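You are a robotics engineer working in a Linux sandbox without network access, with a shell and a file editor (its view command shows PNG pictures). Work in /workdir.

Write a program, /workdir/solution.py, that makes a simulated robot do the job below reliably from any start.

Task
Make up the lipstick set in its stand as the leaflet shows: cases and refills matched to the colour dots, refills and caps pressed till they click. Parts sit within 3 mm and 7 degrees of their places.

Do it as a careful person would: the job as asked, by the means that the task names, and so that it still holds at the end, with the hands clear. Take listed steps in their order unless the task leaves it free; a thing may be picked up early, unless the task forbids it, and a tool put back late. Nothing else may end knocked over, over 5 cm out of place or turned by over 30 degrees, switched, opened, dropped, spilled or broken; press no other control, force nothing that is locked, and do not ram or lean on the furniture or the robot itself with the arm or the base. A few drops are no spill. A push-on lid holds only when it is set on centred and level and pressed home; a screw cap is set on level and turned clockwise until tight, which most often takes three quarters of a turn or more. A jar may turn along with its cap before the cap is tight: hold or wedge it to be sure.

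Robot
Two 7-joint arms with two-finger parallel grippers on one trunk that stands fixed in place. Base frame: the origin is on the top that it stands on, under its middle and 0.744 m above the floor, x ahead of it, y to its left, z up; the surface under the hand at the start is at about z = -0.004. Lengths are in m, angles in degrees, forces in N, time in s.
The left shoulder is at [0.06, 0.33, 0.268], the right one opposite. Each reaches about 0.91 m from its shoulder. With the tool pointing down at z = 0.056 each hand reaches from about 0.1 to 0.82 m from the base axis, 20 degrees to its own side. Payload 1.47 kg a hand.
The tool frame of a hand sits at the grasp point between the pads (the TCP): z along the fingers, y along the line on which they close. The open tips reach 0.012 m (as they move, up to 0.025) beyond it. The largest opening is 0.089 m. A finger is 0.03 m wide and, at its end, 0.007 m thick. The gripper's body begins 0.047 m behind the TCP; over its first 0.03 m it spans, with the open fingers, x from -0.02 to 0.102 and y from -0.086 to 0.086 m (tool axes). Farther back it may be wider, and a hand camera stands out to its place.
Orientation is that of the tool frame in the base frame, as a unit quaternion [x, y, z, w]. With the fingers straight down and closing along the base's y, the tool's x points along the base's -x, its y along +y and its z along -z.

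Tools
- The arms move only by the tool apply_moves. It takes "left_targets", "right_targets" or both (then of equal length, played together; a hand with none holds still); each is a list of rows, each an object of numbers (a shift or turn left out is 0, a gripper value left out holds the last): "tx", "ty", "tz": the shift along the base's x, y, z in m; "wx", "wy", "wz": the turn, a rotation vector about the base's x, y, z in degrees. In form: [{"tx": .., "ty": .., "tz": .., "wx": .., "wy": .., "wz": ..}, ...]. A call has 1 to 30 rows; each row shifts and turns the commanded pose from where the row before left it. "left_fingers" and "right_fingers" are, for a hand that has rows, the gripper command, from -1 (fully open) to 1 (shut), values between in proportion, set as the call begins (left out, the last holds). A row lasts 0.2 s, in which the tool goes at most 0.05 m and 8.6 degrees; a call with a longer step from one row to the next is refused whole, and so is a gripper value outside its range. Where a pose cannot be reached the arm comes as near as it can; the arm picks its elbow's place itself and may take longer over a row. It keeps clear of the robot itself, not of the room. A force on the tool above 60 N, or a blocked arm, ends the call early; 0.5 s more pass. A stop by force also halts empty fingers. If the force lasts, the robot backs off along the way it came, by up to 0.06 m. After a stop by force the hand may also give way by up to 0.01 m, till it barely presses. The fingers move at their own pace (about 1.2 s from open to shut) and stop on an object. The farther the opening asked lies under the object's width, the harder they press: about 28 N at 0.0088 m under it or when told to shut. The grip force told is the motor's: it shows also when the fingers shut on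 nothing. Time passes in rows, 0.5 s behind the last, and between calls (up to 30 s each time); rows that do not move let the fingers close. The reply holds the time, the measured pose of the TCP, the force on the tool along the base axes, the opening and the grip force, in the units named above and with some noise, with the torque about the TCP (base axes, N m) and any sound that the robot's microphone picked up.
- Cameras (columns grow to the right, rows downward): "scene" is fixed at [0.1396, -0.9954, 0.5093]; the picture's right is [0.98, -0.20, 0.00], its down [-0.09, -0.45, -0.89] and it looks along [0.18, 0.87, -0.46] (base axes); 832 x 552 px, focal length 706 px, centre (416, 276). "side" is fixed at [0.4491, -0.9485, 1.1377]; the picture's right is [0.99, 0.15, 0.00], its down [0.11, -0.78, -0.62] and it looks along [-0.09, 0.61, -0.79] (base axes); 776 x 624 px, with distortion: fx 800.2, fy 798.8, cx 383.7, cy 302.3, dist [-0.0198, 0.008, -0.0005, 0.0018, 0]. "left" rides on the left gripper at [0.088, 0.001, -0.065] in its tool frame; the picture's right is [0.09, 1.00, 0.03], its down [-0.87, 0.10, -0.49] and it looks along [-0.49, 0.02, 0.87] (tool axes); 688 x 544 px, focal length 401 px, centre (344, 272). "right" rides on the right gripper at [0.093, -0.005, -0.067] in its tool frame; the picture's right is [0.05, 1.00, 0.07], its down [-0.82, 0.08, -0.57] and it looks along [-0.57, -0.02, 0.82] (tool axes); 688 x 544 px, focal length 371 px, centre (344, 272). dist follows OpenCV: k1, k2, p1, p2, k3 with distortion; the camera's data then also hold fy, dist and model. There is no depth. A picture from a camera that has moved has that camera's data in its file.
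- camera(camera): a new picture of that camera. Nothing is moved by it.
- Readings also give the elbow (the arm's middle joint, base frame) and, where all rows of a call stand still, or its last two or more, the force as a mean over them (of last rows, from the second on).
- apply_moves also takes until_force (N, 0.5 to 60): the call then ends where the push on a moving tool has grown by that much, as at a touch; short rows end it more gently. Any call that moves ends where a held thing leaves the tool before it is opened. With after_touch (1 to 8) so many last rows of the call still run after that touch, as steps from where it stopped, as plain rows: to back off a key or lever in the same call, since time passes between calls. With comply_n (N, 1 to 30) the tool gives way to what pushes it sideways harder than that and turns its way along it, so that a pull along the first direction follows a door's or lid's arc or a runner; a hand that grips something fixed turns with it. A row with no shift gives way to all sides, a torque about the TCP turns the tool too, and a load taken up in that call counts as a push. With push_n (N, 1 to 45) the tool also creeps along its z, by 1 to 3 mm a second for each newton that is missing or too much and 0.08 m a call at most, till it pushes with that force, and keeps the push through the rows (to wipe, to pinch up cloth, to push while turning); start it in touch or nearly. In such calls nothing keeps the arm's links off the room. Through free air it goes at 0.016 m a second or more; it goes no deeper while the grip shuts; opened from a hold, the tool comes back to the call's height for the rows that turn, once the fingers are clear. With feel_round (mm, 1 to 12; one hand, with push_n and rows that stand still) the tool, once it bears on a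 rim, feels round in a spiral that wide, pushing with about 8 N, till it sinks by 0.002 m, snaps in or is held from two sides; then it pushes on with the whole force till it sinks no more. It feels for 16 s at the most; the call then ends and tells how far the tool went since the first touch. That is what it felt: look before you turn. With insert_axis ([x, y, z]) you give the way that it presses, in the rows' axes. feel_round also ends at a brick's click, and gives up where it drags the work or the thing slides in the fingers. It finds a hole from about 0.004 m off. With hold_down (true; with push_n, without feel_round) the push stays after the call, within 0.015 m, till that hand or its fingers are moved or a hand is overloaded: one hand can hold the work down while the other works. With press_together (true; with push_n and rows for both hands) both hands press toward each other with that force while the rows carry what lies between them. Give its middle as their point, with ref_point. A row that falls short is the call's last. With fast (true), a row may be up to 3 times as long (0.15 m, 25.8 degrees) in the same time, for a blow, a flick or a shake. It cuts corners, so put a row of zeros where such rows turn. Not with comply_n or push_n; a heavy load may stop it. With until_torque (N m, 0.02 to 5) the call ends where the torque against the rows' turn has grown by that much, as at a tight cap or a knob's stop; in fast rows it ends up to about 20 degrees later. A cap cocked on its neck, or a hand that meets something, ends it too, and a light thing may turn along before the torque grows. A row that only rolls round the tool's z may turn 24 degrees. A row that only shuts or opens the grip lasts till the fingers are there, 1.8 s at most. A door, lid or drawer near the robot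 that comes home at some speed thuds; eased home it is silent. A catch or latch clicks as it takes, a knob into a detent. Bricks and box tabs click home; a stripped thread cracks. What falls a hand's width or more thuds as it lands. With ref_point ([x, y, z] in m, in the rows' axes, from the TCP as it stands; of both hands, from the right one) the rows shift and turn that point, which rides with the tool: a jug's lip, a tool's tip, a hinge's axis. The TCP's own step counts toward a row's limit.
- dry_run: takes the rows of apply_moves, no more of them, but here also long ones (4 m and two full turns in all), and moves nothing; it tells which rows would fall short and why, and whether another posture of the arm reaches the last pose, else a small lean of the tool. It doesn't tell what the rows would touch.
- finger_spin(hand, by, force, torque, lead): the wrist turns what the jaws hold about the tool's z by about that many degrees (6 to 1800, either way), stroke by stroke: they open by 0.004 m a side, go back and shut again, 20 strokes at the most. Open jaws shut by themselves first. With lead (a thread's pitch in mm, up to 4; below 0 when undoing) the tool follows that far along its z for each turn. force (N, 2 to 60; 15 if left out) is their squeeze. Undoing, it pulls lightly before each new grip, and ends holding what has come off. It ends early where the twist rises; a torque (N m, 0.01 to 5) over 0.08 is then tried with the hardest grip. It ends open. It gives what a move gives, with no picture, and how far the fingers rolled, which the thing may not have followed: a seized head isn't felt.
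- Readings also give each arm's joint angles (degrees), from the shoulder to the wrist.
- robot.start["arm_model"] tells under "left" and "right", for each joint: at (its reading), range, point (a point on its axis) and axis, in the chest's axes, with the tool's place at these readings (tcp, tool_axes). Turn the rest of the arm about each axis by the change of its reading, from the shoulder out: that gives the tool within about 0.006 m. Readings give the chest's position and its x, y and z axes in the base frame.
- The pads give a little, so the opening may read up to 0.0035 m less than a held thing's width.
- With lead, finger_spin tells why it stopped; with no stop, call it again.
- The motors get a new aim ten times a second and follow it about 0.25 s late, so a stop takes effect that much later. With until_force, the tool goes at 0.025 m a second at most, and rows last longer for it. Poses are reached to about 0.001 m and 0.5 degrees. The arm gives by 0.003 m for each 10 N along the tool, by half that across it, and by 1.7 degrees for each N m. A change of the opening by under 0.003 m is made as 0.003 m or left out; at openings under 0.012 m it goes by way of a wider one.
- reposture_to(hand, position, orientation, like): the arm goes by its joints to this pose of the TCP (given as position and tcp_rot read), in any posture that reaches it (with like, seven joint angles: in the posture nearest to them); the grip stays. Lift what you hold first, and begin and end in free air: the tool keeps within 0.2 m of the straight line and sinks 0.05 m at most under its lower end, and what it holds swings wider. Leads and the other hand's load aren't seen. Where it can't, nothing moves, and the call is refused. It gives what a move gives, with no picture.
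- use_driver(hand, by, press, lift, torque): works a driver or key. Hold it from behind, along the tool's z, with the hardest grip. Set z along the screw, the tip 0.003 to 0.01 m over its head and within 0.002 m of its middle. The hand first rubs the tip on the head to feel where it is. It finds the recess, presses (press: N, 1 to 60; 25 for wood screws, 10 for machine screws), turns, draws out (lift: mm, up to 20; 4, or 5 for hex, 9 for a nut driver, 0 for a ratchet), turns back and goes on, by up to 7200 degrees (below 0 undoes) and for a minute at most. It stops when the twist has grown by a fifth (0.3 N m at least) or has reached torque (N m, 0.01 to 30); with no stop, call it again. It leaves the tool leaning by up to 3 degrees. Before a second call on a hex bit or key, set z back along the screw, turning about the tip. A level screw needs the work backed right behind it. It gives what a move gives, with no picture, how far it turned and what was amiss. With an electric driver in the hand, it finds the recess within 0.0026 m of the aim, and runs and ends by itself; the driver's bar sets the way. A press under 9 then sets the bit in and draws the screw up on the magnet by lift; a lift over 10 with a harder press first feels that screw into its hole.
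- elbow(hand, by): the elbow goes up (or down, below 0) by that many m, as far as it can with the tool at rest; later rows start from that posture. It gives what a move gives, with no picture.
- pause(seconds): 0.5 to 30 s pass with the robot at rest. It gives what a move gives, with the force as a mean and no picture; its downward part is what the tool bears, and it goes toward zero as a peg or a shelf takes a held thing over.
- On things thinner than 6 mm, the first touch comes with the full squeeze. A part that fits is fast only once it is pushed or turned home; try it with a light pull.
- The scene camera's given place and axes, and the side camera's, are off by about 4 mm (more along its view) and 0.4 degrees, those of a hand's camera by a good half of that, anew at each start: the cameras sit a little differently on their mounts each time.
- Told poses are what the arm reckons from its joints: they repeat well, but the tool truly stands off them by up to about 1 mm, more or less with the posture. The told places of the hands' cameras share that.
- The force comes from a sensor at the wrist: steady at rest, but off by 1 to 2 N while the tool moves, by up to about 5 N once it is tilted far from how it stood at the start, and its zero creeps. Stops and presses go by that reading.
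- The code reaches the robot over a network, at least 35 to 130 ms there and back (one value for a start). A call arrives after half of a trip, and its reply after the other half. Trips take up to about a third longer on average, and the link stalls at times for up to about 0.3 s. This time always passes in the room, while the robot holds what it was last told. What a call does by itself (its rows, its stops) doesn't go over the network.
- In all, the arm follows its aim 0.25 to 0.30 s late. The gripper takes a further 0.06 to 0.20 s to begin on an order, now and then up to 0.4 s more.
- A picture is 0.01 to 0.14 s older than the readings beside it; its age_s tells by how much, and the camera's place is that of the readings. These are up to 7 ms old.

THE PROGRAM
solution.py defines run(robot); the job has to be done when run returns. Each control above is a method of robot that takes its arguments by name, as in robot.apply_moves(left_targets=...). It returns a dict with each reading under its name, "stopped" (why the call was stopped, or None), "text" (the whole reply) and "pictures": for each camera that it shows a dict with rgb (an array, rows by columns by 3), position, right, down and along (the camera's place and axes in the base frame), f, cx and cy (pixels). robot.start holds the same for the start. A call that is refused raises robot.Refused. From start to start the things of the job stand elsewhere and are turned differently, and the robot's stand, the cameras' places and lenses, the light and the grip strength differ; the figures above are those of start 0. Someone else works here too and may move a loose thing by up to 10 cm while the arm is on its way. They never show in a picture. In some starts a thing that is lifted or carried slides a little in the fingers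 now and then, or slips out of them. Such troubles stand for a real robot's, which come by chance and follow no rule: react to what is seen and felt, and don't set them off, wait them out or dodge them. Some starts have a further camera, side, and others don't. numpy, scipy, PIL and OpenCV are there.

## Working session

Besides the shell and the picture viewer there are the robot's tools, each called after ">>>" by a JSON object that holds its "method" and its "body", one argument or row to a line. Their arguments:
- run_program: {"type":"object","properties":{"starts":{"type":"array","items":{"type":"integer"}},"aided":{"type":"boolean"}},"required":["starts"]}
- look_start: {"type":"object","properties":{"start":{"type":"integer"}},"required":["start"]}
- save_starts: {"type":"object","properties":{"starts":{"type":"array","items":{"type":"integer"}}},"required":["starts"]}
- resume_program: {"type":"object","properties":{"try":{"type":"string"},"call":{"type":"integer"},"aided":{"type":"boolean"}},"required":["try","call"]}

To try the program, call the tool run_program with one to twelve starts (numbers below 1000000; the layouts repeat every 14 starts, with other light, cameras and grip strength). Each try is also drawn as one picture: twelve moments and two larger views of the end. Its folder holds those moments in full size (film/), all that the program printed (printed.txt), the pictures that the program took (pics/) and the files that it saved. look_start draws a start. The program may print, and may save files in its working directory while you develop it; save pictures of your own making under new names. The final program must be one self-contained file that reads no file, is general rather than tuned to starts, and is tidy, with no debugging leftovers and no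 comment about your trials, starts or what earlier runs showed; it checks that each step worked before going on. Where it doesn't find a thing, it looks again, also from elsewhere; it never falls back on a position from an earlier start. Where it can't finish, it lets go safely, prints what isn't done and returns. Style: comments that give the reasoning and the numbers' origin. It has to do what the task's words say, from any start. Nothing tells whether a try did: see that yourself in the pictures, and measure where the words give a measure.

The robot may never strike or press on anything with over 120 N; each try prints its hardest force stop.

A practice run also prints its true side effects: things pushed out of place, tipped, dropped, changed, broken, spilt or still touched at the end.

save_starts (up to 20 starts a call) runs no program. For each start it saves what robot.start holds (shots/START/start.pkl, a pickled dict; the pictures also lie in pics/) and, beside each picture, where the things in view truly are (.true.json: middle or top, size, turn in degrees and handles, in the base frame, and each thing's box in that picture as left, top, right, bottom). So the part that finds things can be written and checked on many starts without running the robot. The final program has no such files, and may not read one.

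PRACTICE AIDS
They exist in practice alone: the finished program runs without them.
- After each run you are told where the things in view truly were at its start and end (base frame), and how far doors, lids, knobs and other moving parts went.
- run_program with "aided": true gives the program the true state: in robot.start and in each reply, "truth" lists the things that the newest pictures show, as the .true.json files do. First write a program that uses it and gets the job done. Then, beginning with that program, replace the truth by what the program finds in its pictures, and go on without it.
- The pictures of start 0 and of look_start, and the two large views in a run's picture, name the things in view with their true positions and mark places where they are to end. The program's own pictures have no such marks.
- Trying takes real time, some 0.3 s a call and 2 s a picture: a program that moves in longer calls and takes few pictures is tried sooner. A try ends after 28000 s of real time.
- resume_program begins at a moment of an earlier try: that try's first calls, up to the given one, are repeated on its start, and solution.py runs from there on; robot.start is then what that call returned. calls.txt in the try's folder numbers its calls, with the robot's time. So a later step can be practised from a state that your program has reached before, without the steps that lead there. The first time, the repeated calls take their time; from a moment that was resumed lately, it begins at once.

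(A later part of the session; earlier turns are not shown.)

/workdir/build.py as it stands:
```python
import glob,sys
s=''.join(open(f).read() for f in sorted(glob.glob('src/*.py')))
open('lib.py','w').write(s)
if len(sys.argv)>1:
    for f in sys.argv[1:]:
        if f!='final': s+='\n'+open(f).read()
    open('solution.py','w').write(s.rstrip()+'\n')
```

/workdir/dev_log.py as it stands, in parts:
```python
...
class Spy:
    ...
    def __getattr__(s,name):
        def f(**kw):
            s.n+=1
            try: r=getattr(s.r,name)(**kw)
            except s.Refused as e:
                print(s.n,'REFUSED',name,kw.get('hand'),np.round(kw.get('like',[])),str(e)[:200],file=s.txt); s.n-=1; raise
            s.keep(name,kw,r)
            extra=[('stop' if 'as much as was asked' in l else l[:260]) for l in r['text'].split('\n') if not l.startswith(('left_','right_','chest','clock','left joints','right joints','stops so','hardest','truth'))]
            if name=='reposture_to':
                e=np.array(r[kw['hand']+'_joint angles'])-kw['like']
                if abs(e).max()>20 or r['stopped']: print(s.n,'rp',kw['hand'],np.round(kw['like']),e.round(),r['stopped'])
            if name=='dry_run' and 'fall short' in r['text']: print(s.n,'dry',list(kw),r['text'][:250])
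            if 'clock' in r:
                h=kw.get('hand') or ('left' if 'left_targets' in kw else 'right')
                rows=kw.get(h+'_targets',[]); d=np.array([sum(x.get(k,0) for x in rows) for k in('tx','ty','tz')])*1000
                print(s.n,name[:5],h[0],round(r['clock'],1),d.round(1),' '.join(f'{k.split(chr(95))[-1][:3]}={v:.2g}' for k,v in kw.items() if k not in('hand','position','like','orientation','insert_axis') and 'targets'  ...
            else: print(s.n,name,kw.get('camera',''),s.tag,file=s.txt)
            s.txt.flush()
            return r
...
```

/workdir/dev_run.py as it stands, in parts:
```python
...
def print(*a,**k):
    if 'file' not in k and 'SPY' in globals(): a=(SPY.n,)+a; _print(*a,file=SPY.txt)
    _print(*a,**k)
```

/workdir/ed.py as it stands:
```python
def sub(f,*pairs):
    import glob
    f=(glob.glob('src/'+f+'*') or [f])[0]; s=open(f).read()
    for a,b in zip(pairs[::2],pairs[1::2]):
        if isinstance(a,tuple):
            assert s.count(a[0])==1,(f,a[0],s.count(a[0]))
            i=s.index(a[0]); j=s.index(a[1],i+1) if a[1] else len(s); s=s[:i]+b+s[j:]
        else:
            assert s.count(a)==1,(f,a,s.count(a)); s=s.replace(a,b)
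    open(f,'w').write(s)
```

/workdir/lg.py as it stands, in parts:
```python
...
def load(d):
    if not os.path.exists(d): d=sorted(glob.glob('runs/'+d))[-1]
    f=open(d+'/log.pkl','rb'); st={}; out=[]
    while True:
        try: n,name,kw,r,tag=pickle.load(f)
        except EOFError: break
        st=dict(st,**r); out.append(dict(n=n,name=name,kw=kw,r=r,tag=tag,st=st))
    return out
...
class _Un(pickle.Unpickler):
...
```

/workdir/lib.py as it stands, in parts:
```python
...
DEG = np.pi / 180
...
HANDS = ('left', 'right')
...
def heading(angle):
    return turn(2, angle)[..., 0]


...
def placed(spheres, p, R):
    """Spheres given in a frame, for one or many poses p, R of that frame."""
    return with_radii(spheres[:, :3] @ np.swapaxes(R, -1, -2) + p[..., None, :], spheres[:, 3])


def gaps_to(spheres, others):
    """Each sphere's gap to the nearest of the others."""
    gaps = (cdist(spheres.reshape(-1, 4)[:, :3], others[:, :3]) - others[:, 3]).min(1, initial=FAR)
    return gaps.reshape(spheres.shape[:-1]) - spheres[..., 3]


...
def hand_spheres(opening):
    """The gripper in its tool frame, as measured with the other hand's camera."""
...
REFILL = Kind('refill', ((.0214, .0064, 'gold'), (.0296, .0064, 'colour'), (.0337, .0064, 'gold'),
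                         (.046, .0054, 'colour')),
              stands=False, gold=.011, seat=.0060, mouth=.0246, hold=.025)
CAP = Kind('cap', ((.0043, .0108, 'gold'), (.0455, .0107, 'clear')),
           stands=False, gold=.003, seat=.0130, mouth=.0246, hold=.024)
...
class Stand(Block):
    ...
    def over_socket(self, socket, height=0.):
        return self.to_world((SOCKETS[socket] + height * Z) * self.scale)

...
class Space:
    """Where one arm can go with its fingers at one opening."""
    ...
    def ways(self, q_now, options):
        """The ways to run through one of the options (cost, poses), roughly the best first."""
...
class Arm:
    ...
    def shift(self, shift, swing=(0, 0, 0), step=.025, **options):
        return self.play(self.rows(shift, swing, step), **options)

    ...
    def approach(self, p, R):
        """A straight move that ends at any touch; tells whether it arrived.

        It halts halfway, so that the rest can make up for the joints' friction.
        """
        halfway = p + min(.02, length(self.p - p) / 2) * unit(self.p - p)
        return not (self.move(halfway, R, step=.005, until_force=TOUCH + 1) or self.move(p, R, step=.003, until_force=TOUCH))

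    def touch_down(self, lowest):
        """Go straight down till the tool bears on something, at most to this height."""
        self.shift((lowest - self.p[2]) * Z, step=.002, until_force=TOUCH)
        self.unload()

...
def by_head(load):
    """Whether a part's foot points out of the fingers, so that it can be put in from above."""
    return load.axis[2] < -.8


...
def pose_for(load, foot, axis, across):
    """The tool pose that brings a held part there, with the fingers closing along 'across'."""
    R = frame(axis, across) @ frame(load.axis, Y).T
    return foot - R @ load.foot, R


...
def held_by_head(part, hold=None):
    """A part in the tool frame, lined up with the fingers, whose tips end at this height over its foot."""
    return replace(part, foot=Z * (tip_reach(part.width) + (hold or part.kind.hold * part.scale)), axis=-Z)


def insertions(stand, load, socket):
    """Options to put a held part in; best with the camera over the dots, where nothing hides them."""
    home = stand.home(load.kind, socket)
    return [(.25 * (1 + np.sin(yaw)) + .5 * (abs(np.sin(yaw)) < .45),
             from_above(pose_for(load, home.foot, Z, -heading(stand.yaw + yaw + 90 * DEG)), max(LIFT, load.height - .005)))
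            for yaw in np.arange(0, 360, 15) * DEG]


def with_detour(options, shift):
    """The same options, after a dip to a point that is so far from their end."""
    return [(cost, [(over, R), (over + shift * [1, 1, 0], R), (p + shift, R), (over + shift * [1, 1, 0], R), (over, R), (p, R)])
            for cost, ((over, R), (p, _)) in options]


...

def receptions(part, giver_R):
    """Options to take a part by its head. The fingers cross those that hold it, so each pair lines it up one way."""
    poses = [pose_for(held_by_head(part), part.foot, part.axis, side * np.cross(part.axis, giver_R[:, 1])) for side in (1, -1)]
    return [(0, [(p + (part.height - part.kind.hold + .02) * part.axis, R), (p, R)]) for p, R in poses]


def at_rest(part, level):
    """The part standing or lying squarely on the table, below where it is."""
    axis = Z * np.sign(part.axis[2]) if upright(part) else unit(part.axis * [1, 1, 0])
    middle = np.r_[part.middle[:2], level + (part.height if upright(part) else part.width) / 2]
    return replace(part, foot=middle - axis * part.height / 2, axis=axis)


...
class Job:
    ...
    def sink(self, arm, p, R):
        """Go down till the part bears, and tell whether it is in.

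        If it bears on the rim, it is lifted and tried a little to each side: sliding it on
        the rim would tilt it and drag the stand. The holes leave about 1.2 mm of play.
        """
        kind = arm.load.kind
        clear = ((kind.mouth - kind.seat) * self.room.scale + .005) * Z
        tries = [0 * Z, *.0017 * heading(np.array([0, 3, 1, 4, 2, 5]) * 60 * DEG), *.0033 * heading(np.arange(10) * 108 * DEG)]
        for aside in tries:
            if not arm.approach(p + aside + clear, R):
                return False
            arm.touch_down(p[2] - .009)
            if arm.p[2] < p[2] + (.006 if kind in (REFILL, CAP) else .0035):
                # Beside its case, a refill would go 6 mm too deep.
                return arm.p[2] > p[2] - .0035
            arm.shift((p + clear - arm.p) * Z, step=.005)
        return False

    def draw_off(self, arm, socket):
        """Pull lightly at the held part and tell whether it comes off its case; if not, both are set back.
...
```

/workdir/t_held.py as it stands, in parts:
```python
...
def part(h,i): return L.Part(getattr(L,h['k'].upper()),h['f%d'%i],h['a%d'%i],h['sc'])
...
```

>>> {"method": "run_program", "body": {
  "starts": [7,10],
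  "aided": true
}}

```text
start 7: the program ran to its end; ended at 781 s after 510 calls; force stops 0; side effects: none; picture: runs/038_start7/film.png
truly, at the start (base frame, m): lipstick case middle [0.164, 0.028, 0.017], turned -121.0 degrees; lipstick case middle [0.292, 0.152, 0.017], turned -141.0 degrees; lipstick case middle [0.104, 0.168, 0.017], turned -174.0 degrees; lipstick case middle [0.124, -0.112, 0.017], turned -36.0 degrees; lip brush middle [0.296, -0.494, 0.047], turned -170.0 degrees; lipstick refill middle [0.126, -0.26, 0.003], turned -144.0 degrees; clear lipstick cap middle [0.338, -0.02, 0.007], turned -122.0 degrees; lipstick refill middle [0.175, -0.279, 0.003], turned 66.0 degrees; clear lipstick cap middle [0.339, 0.076, 0.007], turned -173.0 degrees; lipstick refill middle [0.471, -0.398, 0.003], turned 163.0 degrees; clear lipstick cap middle [0.061, 0.102, 0.007], turned -106.0 degrees; lipstick refill middle [0.377, -0.33, 0.003], turned 144.0 degrees; clear lipstick cap middle [0.259, 0.095, 0.007], turned 119.0 degrees; refill holder middle [0.304, -0.411, 0.004], turned -95.0 degrees; lipstick leaflet middle [0.518, -0.107, 0.121], turned -106.0 degrees; lipstick stand middle [0.285, -0.167, 0.009], turned -76.0 degrees
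truly, at the end (base frame, m): lipstick case middle [0.273, -0.088, 0.026], turned 12.0 degrees; lipstick case middle [0.283, -0.13, 0.026], turned -157.0 degrees; lipstick case middle [0.294, -0.171, 0.026], turned 126.0 degrees; lipstick case middle [0.304, -0.212, 0.026], turned -22.0 degrees; lip brush middle [0.296, -0.494, 0.047], turned -170.0 degrees; lipstick refill middle [0.273, -0.088, 0.05], turned 119.0 degrees; clear lipstick cap middle [0.2, 0.0, 0.007], turned -122.0 degrees; lipstick refill middle [0.283, -0.13, 0.05], turned 104.0 degrees; clear lipstick cap middle [0.339, 0.076, 0.007], turned -173.0 degrees; lipstick refill middle [0.294, -0.171, 0.05], turned 117.0 degrees; clear lipstick cap middle [0.061, 0.102, 0.007], turned -106.0 degrees; lipstick refill middle [0.304, -0.212, 0.05], turned 134.0 degrees; clear lipstick cap middle [0.259, 0.095, 0.007], turned 119.0 degrees; lipstick leaflet middle [0.518, -0.107, 0.121], turned -106.0 degrees; lipstick stand middle [0.286, -0.171, 0.009], turned -76.0 degrees; refill holder middle [0.304, -0.411, 0.004], turned -95.0 degrees
184 Setback: the case does not go into its place.
460 Setback: no free pose for the left arm.
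460 Setback: no free pose for the left arm.
460 Setback: no free pose for the left arm.
479 Setback: no free pose for the left arm.
479 Setback: no free pose for the left arm.
479 Setback: no free pose for the left arm.
498 Setback: no free pose for the left arm.
498 The job is given up: no free pose for the left arm.
507 Not done: cap in place 1, cap in place 2, cap in place 3, cap in place 4, brush in place 5.
507 end cpu 85 calls 507

start 10: the program ran to its end; ended at 836 s after 525 calls; force stops 0; side effects: none; picture: runs/038_start10/film.png
truly, at the start (base frame, m): lipstick case middle [0.143, 0.009, 0.014], turned -179.0 degrees; lipstick case middle [0.222, 0.009, 0.014], turned 38.0 degrees; lipstick case middle [0.337, 0.243, 0.014], turned 125.0 degrees; lipstick case middle [0.189, -0.035, 0.014], turned -5.0 degrees; lip brush middle [0.234, -0.536, 0.046], turned 33.0 degrees; lipstick refill middle [0.115, -0.187, 0.0], turned -41.0 degrees; clear lipstick cap middle [0.092, 0.195, 0.005], turned 3.0 degrees; clear lipstick cap middle [0.267, 0.193, 0.005], turned 99.0 degrees; lipstick refill middle [0.43, -0.018, 0.0], turned -114.0 degrees; clear lipstick cap middle [0.33, 0.032, 0.005], turned 107.0 degrees; clear lipstick cap middle [0.21, 0.068, 0.005], turned 28.0 degrees; lipstick leaflet middle [0.588, -0.204, 0.121], turned -101.0 degrees; lipstick stand middle [0.31, -0.193, 0.007], turned -110.0 degrees; refill holder middle [0.268, -0.457, 0.002], turned -113.0 degrees
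truly, at the end (base frame, m): lipstick case middle [0.346, -0.113, 0.024], turned -36.0 degrees; lipstick case middle [0.332, -0.155, 0.024], turned 170.0 degrees; lipstick case middle [0.317, -0.197, 0.024], turned -76.0 degrees; lipstick case middle [0.303, -0.238, 0.024], turned -68.0 degrees; lip brush middle [0.234, -0.536, 0.046], turned 33.0 degrees; lipstick refill middle [0.346, -0.113, 0.049], turned 66.0 degrees; clear lipstick cap middle [0.092, 0.195, 0.005], turned 3.0 degrees; lipstick refill middle [0.332, -0.155, 0.049], turned -171.0 degrees; clear lipstick cap middle [0.267, 0.193, 0.005], turned 99.0 degrees; lipstick refill middle [0.317, -0.197, 0.049], turned 59.0 degrees; clear lipstick cap middle [0.317, -0.197, 0.057], turned 43.0 degrees; clear lipstick cap middle [0.275, 0.0, 0.005], turned 25.0 degrees; lipstick leaflet middle [0.588, -0.204, 0.121], turned -101.0 degrees; lipstick stand middle [0.31, -0.192, 0.007], turned -109.0 degrees
302 302 rp right [ 63. -31. -90. 135. -60. -31.   4.] [-34.  46.  17.  -8.  -2. -36.  34.] None
478 Setback: no free pose for the right arm.
478 Setback: no free pose for the right arm.
478 Setback: no free pose for the right arm.
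497 Setback: no free pose for the right arm.
497 Setback: no free pose for the right arm.
497 Setback: no free pose for the right arm.
516 Setback: no free pose for the right arm.
516 The job is given up: no free pose for the right arm.
523 Not done: cap in place 1, cap in place 2, cap in place 4, brush in place 5.
523 end cpu 76 calls 523
```

```bash
cd /workdir && ./st 038_start7 038_start10; grep held runs/038_start{7,10}/log.txt | cut -d: -f2 | sed -E 's/ +/ /g'; ./sl 038_start7 122 150 130;  python - <<'E'
from lg import *
from lg import _Un
from lib import *
for run,n in (('038_start7',460),('038_start10',478)):
    log=load(run); s=[x for x in log if x['name']=='state' and x['n']==n][0]
    job=_Un(io.BytesIO(s['kw']['job'])).load(); room=job.room
    g=[a for a in job.arms if a.load][0]; t=g.other; op=g.load.width+.02; print(g.hand,g.load.foot,g.load.axis,by_head(g.load),job.socket)
    if by_head(g.load):
        for socket in range(4):
            sp=Space(room,g.hand,g.load.width+.01,without=[room.stand.over_socket(socket)]); o=insertions(room.stand,g.load,socket)
            print(socket,[w and round(w.cost,1) for w in (next(sp.ways(g.q,x),None) for x in (o,with_detour(o,room.stand.cap_to_top)))])
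E
```

```text
038_start7: |cas 0.4 |cas 0.1 |cas 0.2 |cas 20.5****************X !184 0.3** |ref put_ |ref put_ |ref put_ |ref 2.6 sn9 |ref sn0 2.2 |ref 2.2 sn6 |ref 3.4 sn11 |cap !460 !460 !460 put_ |cap !479 !479 !479 put_ |cap !498 put_
038_start10: |cas -0.3 |cas 0.4** |cas 0.2***** |cas -0.3 |ref 1.8 sn14 |ref 3.2 sn14 |ref 1.6 sn15 |ref 1.6 sn13 |cap 0.3**** draw5 0.2 draw5 1.9 sn36 |cap !478 !478 !478 put_ |cap !497 !497 !497 put_ |cap !516 put_
 held case 2 change [ 0.4 -0. -0.1] 0.2 err(tool) [ 0.1 -0. 1.6] -0.2
 held case 2 change [ 0.9 -0.1 -0.3] -0.1 err(tool) [ 0. -0. 1.7] -0.2
 held case 2 change [ 0.5 -0.1 -0.6] -0.3 err(tool) [-0.5 0.4 1.1] -0.3
 held case 2 change [-0.4 -0.1 -0.5] 0.0 err(tool) [-0.6 -0.3 1.5] -0.1
 held case 2 change [-0.7 -0. 0.3] -0.6 err(tool) [-1.1 0.1 1.8] -0.9
 held refill 2 change [ 0.3 -0. -0.9] -0.4 err(tool) [-1.2 -0.5 0.3] 0.6
 held refill 2 change [ 0. -0.1 -0.2] 0.4 err(tool) [ 0.1 -0.3 -0.1] -0.4
 held refill 2 change [ 0.6 -0. -0.7] 1.6 err(tool) [0.9 0.1 0.1] 1.6
 held refill 2 change [ 0.3 -0.1 1. ] -0.0 err(tool) [ 0.3 0.4 -0.2] -0.0
 held refill 2 change [ 0.5 -0. -1. ] 0.1 err(tool) [-0.5 -0. -0.1] 0.2
 held refill 2 change [0.1 0. 1.4] 0.1 err(tool) [ 0.1 -0.1 1. ] -0.2
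 held refill 2 change [ 1.7 -0.1 -0.4] -2.0 err(tool) [0.1 0.1 0. ] 1.9
 held refill 1 change [-0.2 0. -0.1] -0.1 err(tool) [-0.1 -0.4 -0.4] -0.1
 held case 2 change [ 0.2 0. -0.3] 0.1 err(tool) [-0.4 -1.7 0.4] 0.7
 held case 2 change [-0.3 -0. 0.4] 0.2 err(tool) [0.2 0.2 1.1] -0.5
 held case 2 change [-1.2 -0. -0.1] 0.4 err(tool) [ 0.9 -1.6 1. ] -0.5
 held case 2 change [-0.7 -0. 1. ] -0.2 err(tool) [0.1 0.4 1.3] -0.3
 held refill 2 change [ 0.5 0.1 -1.1] -0.5 err(tool) [-0.4 -0.1 0.1] 0.4
 held refill 2 change [ 0.1 -0.1 0.2] 0.7 err(tool) [ 0.6 0.2 -0.1] -0.9
 held refill 2 change [ 0.5 -0.1 -1.5] 0.7 err(tool) [2.5 0.3 0.3] 0.5
 held refill 2 change [ 0.2 -0. 1.1] -0.2 err(tool) [ 1.5 0.4 -2.1] -0.2
 held refill 2 change [ 2.2 -0.3 0.4] 1.2 err(tool) [ 0.3 -1.9 -1.9] -0.3
 held refill 2 change [ 1.8 -0. -1. ] 1.0 err(tool) [2.4 0.5 0.2] 1.3
 held refill 2 change [-0.8 0.1 3. ] -0.1 err(tool) [-0.8 0.7 1.1] -0.5
 held cap 2 change [ 1.6 -0.2 -1.3] -0.4 err(tool) [ 1.4 -0.6 -0.8] 0.4
 held cap 2 change [-0.4 -0. 0.1] -0.1 err(tool) [1.2 0.2 1. ] -0.2
 held cap 2 change [-0.5 -0.1 0. ] -0.4 err(tool) [0.7 0.4 0.5] -0.5
 held cap 2 change [0.5 0. 0.3] 0.3 err(tool) [0.8 0.3 0.8] 0.6
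122 r [ 0. 0. -30.1] for=4 -> [ 296.3 -167.7 63.6] F [-0.3, -0.4, -0.2] w 0.0197 ['head pan, tilt: [-19.8, 65.5]', 'stop']
123 r [0. 0. 6.5] -> [ 296.5 -167.9 70.1] F [-0.1, -0.1, -0.4] w 0.0197 ['head pan, tilt: [-19.8, 65.5]']
124 r [-1.7 -0.1 -0. ] for=5 -> [ 295.2 -168.1 69.9] F [-0.4, -0.2, -0.4] w 0.0197 ['head pan, tilt: [-19.8, 65.5]']
125 r [-2.1 -0. 0.2] for=4 -> [ 293.3 -167.6 69.9] F [-0.3, -0.2, -0.3] w 0.0197 ['head pan, tilt: [-19.8, 65.5]']
126 r [ 0. 0. -29.1] for=4 -> [ 293.3 -167.9 62.9] F [-0.4, -0.4, -0.4] w 0.0197 ['head pan, tilt: [-19.8, 65.5]', 'stop']
127 r [0. 0. 7.2] -> [ 293. -167.8 70. ] F [-0.4, -0.3, -0.3] w 0.0197 ['head pan, tilt: [-19.8, 65.5]']
128 r [1.3 0.6 0. ] for=5 -> [ 294.2 -167.1 70. ] F [-0.3, -0.2, -0.2] w 0.0197 ['head pan, tilt: [-19.8, 65.5]']
129 r [1.5 0.4 0.1] for=4 -> [ 295.7 -166.8 70.6] F [-0.4, -0.2, -0.3] w 0.0197 ['head pan, tilt: [-19.8, 65.5]']
130 r [ 0. 0. -29.8] for=4 -> [ 295.4 -167.1 63.9] F [-0.1, -0.3, -0.3] w 0.0197 ['head pan, tilt: [-19.8, 65.5]', 'stop']
131 r [0. 0. 6.2] -> [ 295.3 -166.4 70.7] F [-0.2, -0.4, -0.2] w 0.0197 ['head pan, tilt: [-19.8, 65.5]']
132 r [-0.7 -1.6 -0.3] for=5 -> [ 294.8 -168.2 70.4] F [0.0, 0.0, -0.2] w 0.0197 ['head pan, tilt: [-19.8, 65.5]']
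133 r [-0.8 -1.4 -0.3] for=4 -> [ 294.2 -169.5 69.2] F [-0.1, -0.1, -0.2] w 0.0197 ['head pan, tilt: [-19.8, 65.5]']
134 r [ 0. 0. -28.4] for=4 -> [ 294.5 -169.8 64.7] F [0.0, 0.0, 0.1] w 0.0197 ['head pan, tilt: [-19.8, 65.5]', 'stop']
135 r [0. 0. 5.4] -> [ 294.4 -170.4 69.7] F [-0.1, -0.4, -0.3] w 0.0197 ['head pan, tilt: [-19.8, 65.5]']
136 r [-0.2 1.9 0.2] for=5 -> [ 293.7 -167.6 69.6] F [-0.1, -0.2, -0.3] w 0.0197 ['head pan, tilt: [-19.8, 65.5]']
137 r [0.3 0.9 0.5] for=4 -> [ 294.2 -166.8 70.4] F [-0.3, -0.1, -0.2] w 0.0197 ['head pan, tilt: [-19.8, 65.5]']
138 r [ 0. 0. -29.6] for=4 -> [ 294.1 -167. 63.1] F [-0.3, -0.1, -0.3] w 0.0197 ['head pan, tilt: [-19.8, 65.5]', 'stop']
139 r [0. 0. 7.] -> [ 294. -166.7 70.1] F [-0.2, -0.5, -0.7] w 0.0197 ['head pan, tilt: [-19.8, 65.5]']
140 r [ 0.8 -1.5 -0. ] for=5 -> [ 294.5 -168.9 70. ] F [-0.4, -0.4, -0.1] w 0.0197 ['head pan, tilt: [-19.8, 65.5]']
141 r [ 1.2 -0.7 0.1] for=4 -> [ 295.6 -169.1 70. ] F [-0.3, -0.3, -0.2] w 0.0197 ['head pan, tilt: [-19.8, 65.5]']
142 r [ 0. 0. -29.2] for=4 -> [ 296. -168.6 63.7] F [-0.2, -0.1, -0.3] w 0.0197 ['head pan, tilt: [-19.8, 65.5]', 'stop']
143 r [0. 0. 6.4] -> [ 296.2 -169.5 70.3] F [-0.4, -0.3, -0.1] w 0.0197 ['head pan, tilt: [-19.8, 65.5]']
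144 r [ 1. 0.7 -0.1] for=5 -> [ 297.5 -169. 70.4] F [-0.5, -0.4, -0.2] w 0.0197 ['head pan, tilt: [-19.8, 65.5]']
145 r [ 0.6 0.9 -0.3] for=4 -> [ 297.8 -167.8 70.2] F [-0.3, -0.4, -0.1] w 0.0197 ['head pan, tilt: [-19.8, 65.5]']
146 r [ 0. 0. -29.4] for=4 -> [ 298.2 -167.7 64.5] F [-0.3, -0.2, -0.1] w 0.0197 ['head pan, tilt: [-19.8, 65.5]', 'stop']
147 r [0. 0. 5.6] -> [ 298.2 -167.6 70.1] F [-0.2, -0.3, -0.4] w 0.0197 ['head pan, tilt: [-19.8, 65.5]']
148 r [-2.2 1.3 -0. ] for=5 -> [ 295.9 -166.4 69.9] F [-0.1, -0.4, -0.1] w 0.0197 ['head pan, tilt: [-19.8, 65.5]']
149 r [-2.1 1.4 0.2] for=4 -> [ 293.5 -165.2 70.2] F [-0.4, -0.1, -0.2] w 0.0197 ['head pan, tilt: [-19.8, 65.5]']
150 r [ 0. 0. -29.4] for=4 -> [ 293.9 -164.9 65.1] F [-0.2, -0.1, 0.4] w 0.0197 ['head pan, tilt: [-19.8, 65.5]', 'stop']
left [-0.0003  0.      0.0191] [ 1.     -0.     -0.0017] False 0
right [-0.0002  0.      0.0195] [ 1.     -0.      0.0053] False 3
```

```bash
cd /workdir && sed -i "s/'stops so','hardest','truth'/'stops so','hardest','truth','head pan'/" dev_log.py && python - <<'E'
from lg import *
from lg import _Un
from lib import *
for run,n in (('038_start7',460),):
    log=load(run); s=[x for x in log if x['name']=='state' and x['n']==n][0]
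    job=_Un(io.BytesIO(s['kw']['job'])).load(); room=job.room
    g=[a for a in job.arms if a.load][0]; t=g.other
    for op in (.02,.016,.012):
      for o in receptions(g.load,np.eye(3)):
        f=placed(hand_spheres(op+g.load.width),*o[1][-1]); G=gaps_to(f,hand_spheres(g.opening)); print(op,G.min(),hand_spheres(op+g.load.width)[G.argmin()])
for run,a,b in (('038_start7',105,200),('038_start10',60,150),('038_start10',360,420)):
  log=load(run); o=[]
  for e in log:
    if a<e['n']<b:
        if e['name']=='camera' and e['tag']=='insert':
            o.append('\n%d '%e['n']+str([(t['name'][-5:],t['centre'],t['tilt'],t.get('turn')) for t in e['r']['truth'] if 'stand' in t['name'] or t['centre'][2]>.06 and 'leaf' not in t['name']]))
            h=[h for h in HANDS if e['st'][h+'_gripper_force']>10][0]; o.append(str(e['st'][h+'_position']))
        if e['tag']=='sink' and e['name']=='apply_moves':
            h='left' if 'left_targets' in e['kw'] else 'right'
            if sum(r['tz'] for r in e['kw'][h+'_targets'])<-.024: o.append(str((np.array(e['st'][h+'_position'])*1000).round(1)))
  print(run,' '.join(o))
E
```

```text
0.02 -0.0016255107518356581 [ 0.     -0.0596 -0.0473  0.013 ]
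0.02 -0.0016255107518356581 [ 0.      0.0596 -0.0473  0.013 ]
0.016 -1.0376289608210118e-05 [ 0.     -0.058  -0.0469  0.013 ]
0.016 -1.0376289608210118e-05 [ 0.      0.058  -0.0469  0.013 ]
0.012 0.001603421346881394 [ 0.     -0.0564 -0.0465  0.013 ]
0.012 0.001603421346881394 [ 0.      0.0564 -0.0465  0.013 ]
038_start7 
113 [(' case', [0.294, -0.168, 0.091], 0, None), ('stand', [0.286, -0.168, 0.009], 0, None)] [0.2951, -0.1685, 0.1147] 
114 [(' case', [0.294, -0.168, 0.091], 0, None), ('stand', [0.286, -0.168, 0.009], 0, None)] [0.2951, -0.1685, 0.1147] [ 294.4 -168.2   89.6] [ 295.4 -168.    63.1] [ 296.3 -167.7   63.6] [ 293.3 -167.9   62.9] [ 295.4 -167.1   63.9] [ 294.5 -169.8   64.7] [ 294.1 -167.    63.1] [ 296.  -168.6   63.7] [ 298.2 -167.7   64.5] [ 293.9 -164.9   65.1] [ 291.8 -170.1   65.2] [ 298.4 -169.8   65.1] [ 295.7 -165.8   64.4] [ 291.3 -168.    65.1] [ 296.5 -171.    64.9] [ 298.4 -166.6   64.3] [ 292.3 -165.9   65.2] [ 294.  -170.7   65.1] 
189 [(' case', [0.293, -0.168, 0.091], 0, None), ('stand', [0.288, -0.167, 0.009], 0, None)] [0.2941, -0.1682, 0.1147] 
190 [(' case', [0.293, -0.168, 0.091], 0, None), ('stand', [0.288, -0.167, 0.009], 0, None)] [0.2941, -0.1682, 0.1147] [ 297.2 -168.3   90.5] [ 297.  -167.1   62.8] [ 298.8 -168.1   63.8]
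038_start10 [ 331.1 -154.5   63.9] [ 332.6 -155.4   64.7] [ 330.  -155.3   49.6] 
88 [(' case', [0.349, -0.112, 0.09], 0, None), ('stand', [0.31, -0.193, 0.007], 0, None)] [0.3465, -0.1141, 0.1143] 
89 [(' case', [0.349, -0.112, 0.09], 0, None), ('stand', [0.31, -0.193, 0.007], 0, None)] [0.3465, -0.1141, 0.1143] [ 344.9 -117.1   62.6] [ 345.2 -116.1   62.5] [ 343.3 -116.2   63. ] [ 345.2 -115.2   62.4] [ 343.6 -117.4   63.6] [ 343.2 -114.9   49. ] 
131 [(' case', [0.316, -0.2, 0.089], 0, None), ('stand', [0.31, -0.192, 0.007], 0, None)] [0.3157, -0.199, 0.1146] 
132 [(' case', [0.316, -0.2, 0.089], 0, None), ('stand', [0.31, -0.192, 0.007], 0, None)] [0.3157, -0.199, 0.1146] [ 317.2 -196.2   49.4]
038_start10 
381 [('k cap', [0.348, -0.115, 0.121], 0, None), ('stand', [0.31, -0.192, 0.007], 0, None)] [0.3471, -0.1136, 0.1461] 
382 [('k cap', [0.348, -0.115, 0.121], 0, None), ('stand', [0.31, -0.192, 0.007], 0, None)] [0.3471, -0.1136, 0.1461] [ 346.4 -111.2  117.3] [ 346.6 -110.6   93.4] [ 348.5 -111.2   93.4] [ 344.8 -110.6   93.4] [ 346.9 -109.8   93.5] [ 345.1 -111.8   81.6] 
417 [('k cap', [0.332, -0.154, 0.121], 0, None), ('stand', [0.31, -0.192, 0.007], 0, None)] [0.3314, -0.1526, 0.1466] 
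418 [('k cap', [0.332, -0.154, 0.121], 0, None), ('stand', [0.31, -0.192, 0.007], 0, None)] [0.3314, -0.1526, 0.1466]
```

```bash
cd /workdir && grep -h -A3 "rou=" runs/0{2[5-9],3[0-6]}_*/log.txt | grep -E "rou=|sink" | sed -E "s/apply (.) [0-9.]* \[0 0 0\] //; s/-> \[[^]]*\] //; s/'head pan[^']*',? ?//; s/the (left|right) tool went since the first touch//; s/ +/ /g" | cut -c1-190 | paste - - | cut -c1-230 | head -50; grep -A32 "def sink" src_bak1/i_job.py
```

```text
93 rou=4 n=9 F [-0.2, -0.5, 6.4] w 0.0192 [': [0.0004, 0.001, -0.0001]']	[92-94] sink True dz 0.3 0s
116 rou=4 n=9 F [-2.0, 0.5, 7.4] w 0.0192 [': [0.0007, 0.0003, 0.0]']	[115-117] sink True dz -0.4 0s
113 rou=4 n=9 F [-1.0, -1.0, 9.1] w 0.0191 [': [0.0008, 0.0004, 0.0]']	[112-114] sink True dz 0.2 0s
352 rou=4 n=9 F [0.0, -0.1, -0.3] w 0.0208 [': [0.0001, 0.0013, -0.0072]', 'stopped in row 3 (left hand): it sank and bears again, or is held from two sides; the commanded pose is now the me	[351-353] sink True dz 2.8 0s
441 rou=4 n=9 F [-1.8, -0.2, 9.3] w 0.0208 [': [0.0006, 0.0003, -0.0001]']	[440-442] sink True dz 1.7 0s
507 rou=4 n=9 F [-0.2, 0.3, 1.2] w 0.0208 [': [0.0022, -0.0031, -0.0099]', 'stopped in row 3 (left hand): it sank and bears again, or is held from two sides; the commanded pose is now the me	[506-508] sink True dz 1.4 0s
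571 rou=4 n=9 F [-0.2, -0.8, 7.0] w 0.0208 [': [0.0004, 0.0005, -0.0001]']	[570-572] sink True dz 1.6 0s
86 rou=4 n=9 F [-0.3, 1.5, 8.4] w 0.0196 [': [-0.0001, -0.0006, -0.0001]']	[85-87] sink True dz 0.0 0s
110 rou=4 n=9 F [-0.9, 2.5, 5.3] w 0.0196 [': [0.0005, -0.0006, -0.0002]']	[109-111] sink True dz -0.0 0s
546 rou=4 n=9 F [0.8, -0.4, 2.0] w 0.0212 [': [-0.0027, -0.0015, -0.01]', 'stopped in row 3 (left hand): it sank and bears again, or is held from two sides; the commanded pose is now the mea	[545-547] sink True dz 1.6 0s
54 rou=4 n=9 F [-2.1, -1.1, 9.3] w 0.0192 [': [0.0006, 0.0007, -0.0001]']	[53-55] sink True dz -0.0 0s
99 rou=4 n=9 F [-2.1, -0.7, 9.4] w 0.0188 [': [0.0004, 0.0005, -0.0001]']	[98-100] sink True dz 0.8 0s
417 rou=4 n=9 F [-0.1, -0.2, 1.5] w 0.0213 [': [-0.0003, 0.0017, -0.0098]', 'stopped in row 3 (left hand): it sank and bears again, or is held from two sides; the commanded pose is now the m	[416-418] sink True dz 1.7 0s
483 rou=4 n=9 F [0.6, 0.2, 0.5] w 0.0213 [': [0.0049, -0.0005, -0.0118]', 'stopped in row 3 (right hand): it sank and bears again, or is held from two sides; the commanded pose is now the me	[482-484] sink True dz -0.3 0s
154 rou=4 n=9 F [-0.6, -0.7, 1.0] w 0.0124 [': [-0.0023, 0.0011, -0.009]', 'stopped in row 3 (right hand): it sank and bears again, or is held from two sides; the commanded pose is now the m	[153-155] sink True dz 10.5 0s
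509 rou=4 n=9 F [0.9, 0.3, 0.7] w 0.0224 [': [0.0021, -0.0001, -0.0134]', 'stopped in row 3 (left hand): it sank and bears again, or is held from two sides; the commanded pose is now the mea	[508-510] sink True dz -1.2 0s
530 rou=4 n=9 F [1.1, -0.5, -0.2] w 0.0224 [': [0.0007, 0.0022, -0.0108]', 'stopped in row 3 (left hand): it sank and bears again, or is held from two sides; the commanded pose is now the me	[529-531] sink True dz 1.7 0s
594 rou=4 n=9 F [0.8, -0.3, 1.8] w 0.0224 [': [-0.0036, 0.0017, -0.0116]', 'stopped in row 3 (left hand): it sank and bears again, or is held from two sides; the commanded pose is now the me	[593-595] sink True dz 0.3 0s
705 rou=4 n=9 F [0.6, -0.5, 0.7] w 0.0224 [': [0.0006, 0.0019, -0.012]', 'stopped in row 3 (left hand): it sank and bears again, or is held from two sides; the commanded pose is now the meas	[704-706] sink True dz 1.6 0s
461 rou=4 n=9 F [-1.1, 0.1, 1.4] w 0.022 [': [-0.0009, -0.0019, -0.0113]', 'heard: snap', 'stopped in row 3 (left hand): it sank and bears again, or is held from two sides; the commanded pos	[460-462] sink True dz 0.9 0s
505 rou=4 n=9 F [-0.3, -0.7, 1.4] w 0.0215 [': [-0.0003, 0.0016, -0.0102]', 'stopped in row 3 (right hand): it sank and bears again, or is held from two sides; the commanded pose is now the 	[504-506] sink True dz 2.0 0s
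95 rou=4 n=9 F [-0.1, -0.4, 1.3] w 0.0204 [': [0.0005, -0.0002, -0.0134]', 'stopped in row 3 (right hand): it sank and bears again, or is held from two sides; the commanded pose is now the m	[94-96] sink True dz 0.5 0s
119 rou=4 n=9 F [-0.8, 2.6, 6.7] w 0.0199 [': [0.0002, -0.0008, -0.0001]']	[118-120] sink True dz -0.1 0s
335 rou=4 n=9 F [-0.7, -0.3, 1.7] w 0.0221 [': [-0.0034, 0.0001, -0.0072]', 'stopped in row 3 (right hand): it sank and bears again, or is held from two sides; the commanded pose is now the 	[334-336] sink True dz 0.8 0s
405 rou=4 n=9 F [-0.9, -0.4, 1.7] w 0.0221 [': [0.0002, 0.0004, -0.0006]', 'heard: snap', 'stopped in row 3 (right hand): it sank and bears again, or is held from two sides; the commanded po	[404-406] sink True dz 0.4 0s
583 rou=4 n=9 F [0.6, 0.6, 0.0] w 0.0221 [': [-0.0012, -0.0031, -0.0117]', 'stopped in row 3 (left hand): it sank and bears again, or is held from two sides; the commanded pose is now the me	[582-584] sink True dz 0.2 0s
667 rou=4 n=9 F [0.2, -0.2, 1.2] w 0.0221 [': [-0.0023, 0.0005, -0.0102]', 'stopped in row 3 (right hand): it sank and bears again, or is held from two sides; the commanded pose is now the m	[666-668] sink True dz 2.0 0s
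    def sink(self, arm, home, depth):
        """Go down till the part bears; if that is on the rim, feel round for the hole. Tells whether it is in."""
        arm.touch_down(home - .009)
        if arm.p[2] > home + .6 * depth:
            arm.play([{}] * 3, feel_round=4, push_n=9, insert_axis=[0, 0, -1])
            arm.touch_down(home - .009)
        # Beside its case, a refill would go 6 mm too deep.
        return home - .0035 < arm.p[2] < home + .6 * depth

    def draw_off(self, arm, socket):
        """Pull lightly at the held part and tell whether it comes off its case; if not, both are set back.

        A case is so light that mere friction lifts it. So the part is swayed on its way up,
        and a picture must show the case at home before it can have left its 15 mm deep socket.
        """
        (p, R), share = (arm.p, arm.R), np.linspace(0, 1, 29)
        for sway in (.0018, .0026):
            arm.move(p + .004 * Z, R, step=.003, until_force=TOUCH)
            path = np.outer(np.minimum(1.4 * share, 1), .0095 * Z) + sway * np.sin(7 * np.pi * share)[:, None] * heading(np.pi * share)
            arm.play([arm.rows(step)[0] for step in np.diff(path, axis=0)])
            if self.eyes.case_at_home(arm, socket):
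                return True
        arm.move(np.r_[p[:2], arm.p[2]], R)
        arm.touch_down(p[2] - .004)
        return False

    def press(self, arm, most_slide):
        """Push down ever harder till it clicks or the part slides in the fingers.

        A pushing arm bends outward, which would drag the stand; each step allows for that.
        """
        (p, R), yielding = (arm.p, arm.R), give(arm.hand, arm.q)
        sent = np.zeros(6)
```

```bash
cd /workdir && python - <<'E'
import ed
ed.sub('h_',("def receptions(","def at_rest("),'''def receptions(part, giver_R):
    """Options to take a part by its head; best across the fingers that hold it, so each pair lines it up one way."""
    options = []
    for angle in np.array([90, -90, 60, -60, 120, -120, 0, 180]) * DEG:
        across = Rotation.from_rotvec(angle * part.axis).apply(giver_R[:, 1])
        p, R = pose_for(held_by_head(part), part.foot, part.axis, across)
        options.append((2 * np.cos(angle) ** 2, [(p + (part.height - part.kind.hold + .02) * part.axis, R), (p, R)]))
    return options


''')
ed.sub('i_',("        If it bears on the rim, it is lifted","    def draw_off("),'''        If it bears on the rim, it is lifted and tried at the next point of a spiral, some
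        1.3 mm from its neighbours: sliding it on the rim would tilt it and drag the stand.
        """
        kind = arm.load.kind
        clear = ((kind.mouth - kind.seat) * self.room.scale + .005) * Z
        for k in (0, *range(2, 20)):
            if not arm.approach(p + .0008 * np.sqrt(k) * heading(2.4 * k) + clear, R):
                return False
            for _ in range(2):      # the first stop may only be the rim's chamfer, as it guides the part in
                arm.touch_down(p[2] - .009)
                if arm.p[2] < p[2] + (.006 if kind in (REFILL, CAP) else .0035):
                    # Beside its case, a refill would go 6 mm too deep.
                    return arm.p[2] > p[2] - .0035
            arm.shift((p + clear - arm.p) * Z, step=.005)
        return False

''')
E
python build.py dev_log.py dev_run.py; python t_dry.py 038_start7; ./ov 038_start7 | sed -n '14,40p'
```

```text
038_start7 ref[ 0.18 -0.28]:l*1.7,r*2.4 ref[ 0.38 -0.33]:l*3.1,r*3.3 ref[ 0.13 -0.26]:l*2.2,r*3.0 [10.0 0 [0.4  0.19 0.11] 0s] [10.0 0 [0.4  0.19 0.11] 0s] [9.4 0 [0.4  0.19 0.11] 1s] [9.4 0 [0.4  0.19 0.11] 0s]
[205-214] take refill [ 0.1754 -0.2783 0.0014] left 2s
[215-220] put_down left None 0s
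[221-230] take refill [ 0.3764 -0.3299 0.0014] left 2s
[231-237] put_down left None 0s
[238-247] take refill [ 0.1246 -0.2618 0.0014] left 2s
[248-254] put_down left None 0s
[255-263] take refill [ 0.2013 -0.2487 0.0014] left 2s
[285-287] sink True dz 2.6 aside [-1.1 0.7] 0s
298 r F [0.0, 1.0, 8.6] w 0.0122 ['head pan, tilt: [-19.8, 65.5]', 'heard: snap']
[302-311] take refill [ 0.1985 -0.0023 0.0014] right 1s
340 l for=4 F [0.0, 0.1, -0.3] w 0.0122 ['head pan, tilt: [-19.8, 65.5]', 'heard: snap', 'stop']
[338-340] sink True dz 2.2 aside [ 0.3 -0.2] 0s
[343-352] take refill [ 0.4702 -0.3982 0.0014] right 1s
[379-381] sink True dz 2.2 aside [ 0.1 -0.4] 0s
393 l F [0.8, -0.2, 5.5] w 0.0129 ['head pan, tilt: [-19.8, 65.5]', 'heard: snap']
[397-408] take refill [0.3715 0.1736 0.0014] right 2s
[433-435] sink True dz 3.4 aside [ 0.2 -1. ] 0s
447 l F [0.5, 0.8, 10.7] w 0.0122 ['head pan, tilt: [-19.8, 65.5]', 'heard: snap']
[451-459] take cap [ 0.3384 -0.0196 0.0058] left 1s
[460-460] hand_over left EXC 1s
460 Setback: no free pose for the left arm.
460 Setback: no free pose for the left arm.
460 Setback: no free pose for the left arm.
[461-466] put_down left None 0s
[470-479] take cap [ 0.1983 -0.0034 0.0058] left 1s
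479 Setback: no free pose for the left arm.
479 Setback: no free pose for the left arm.
```

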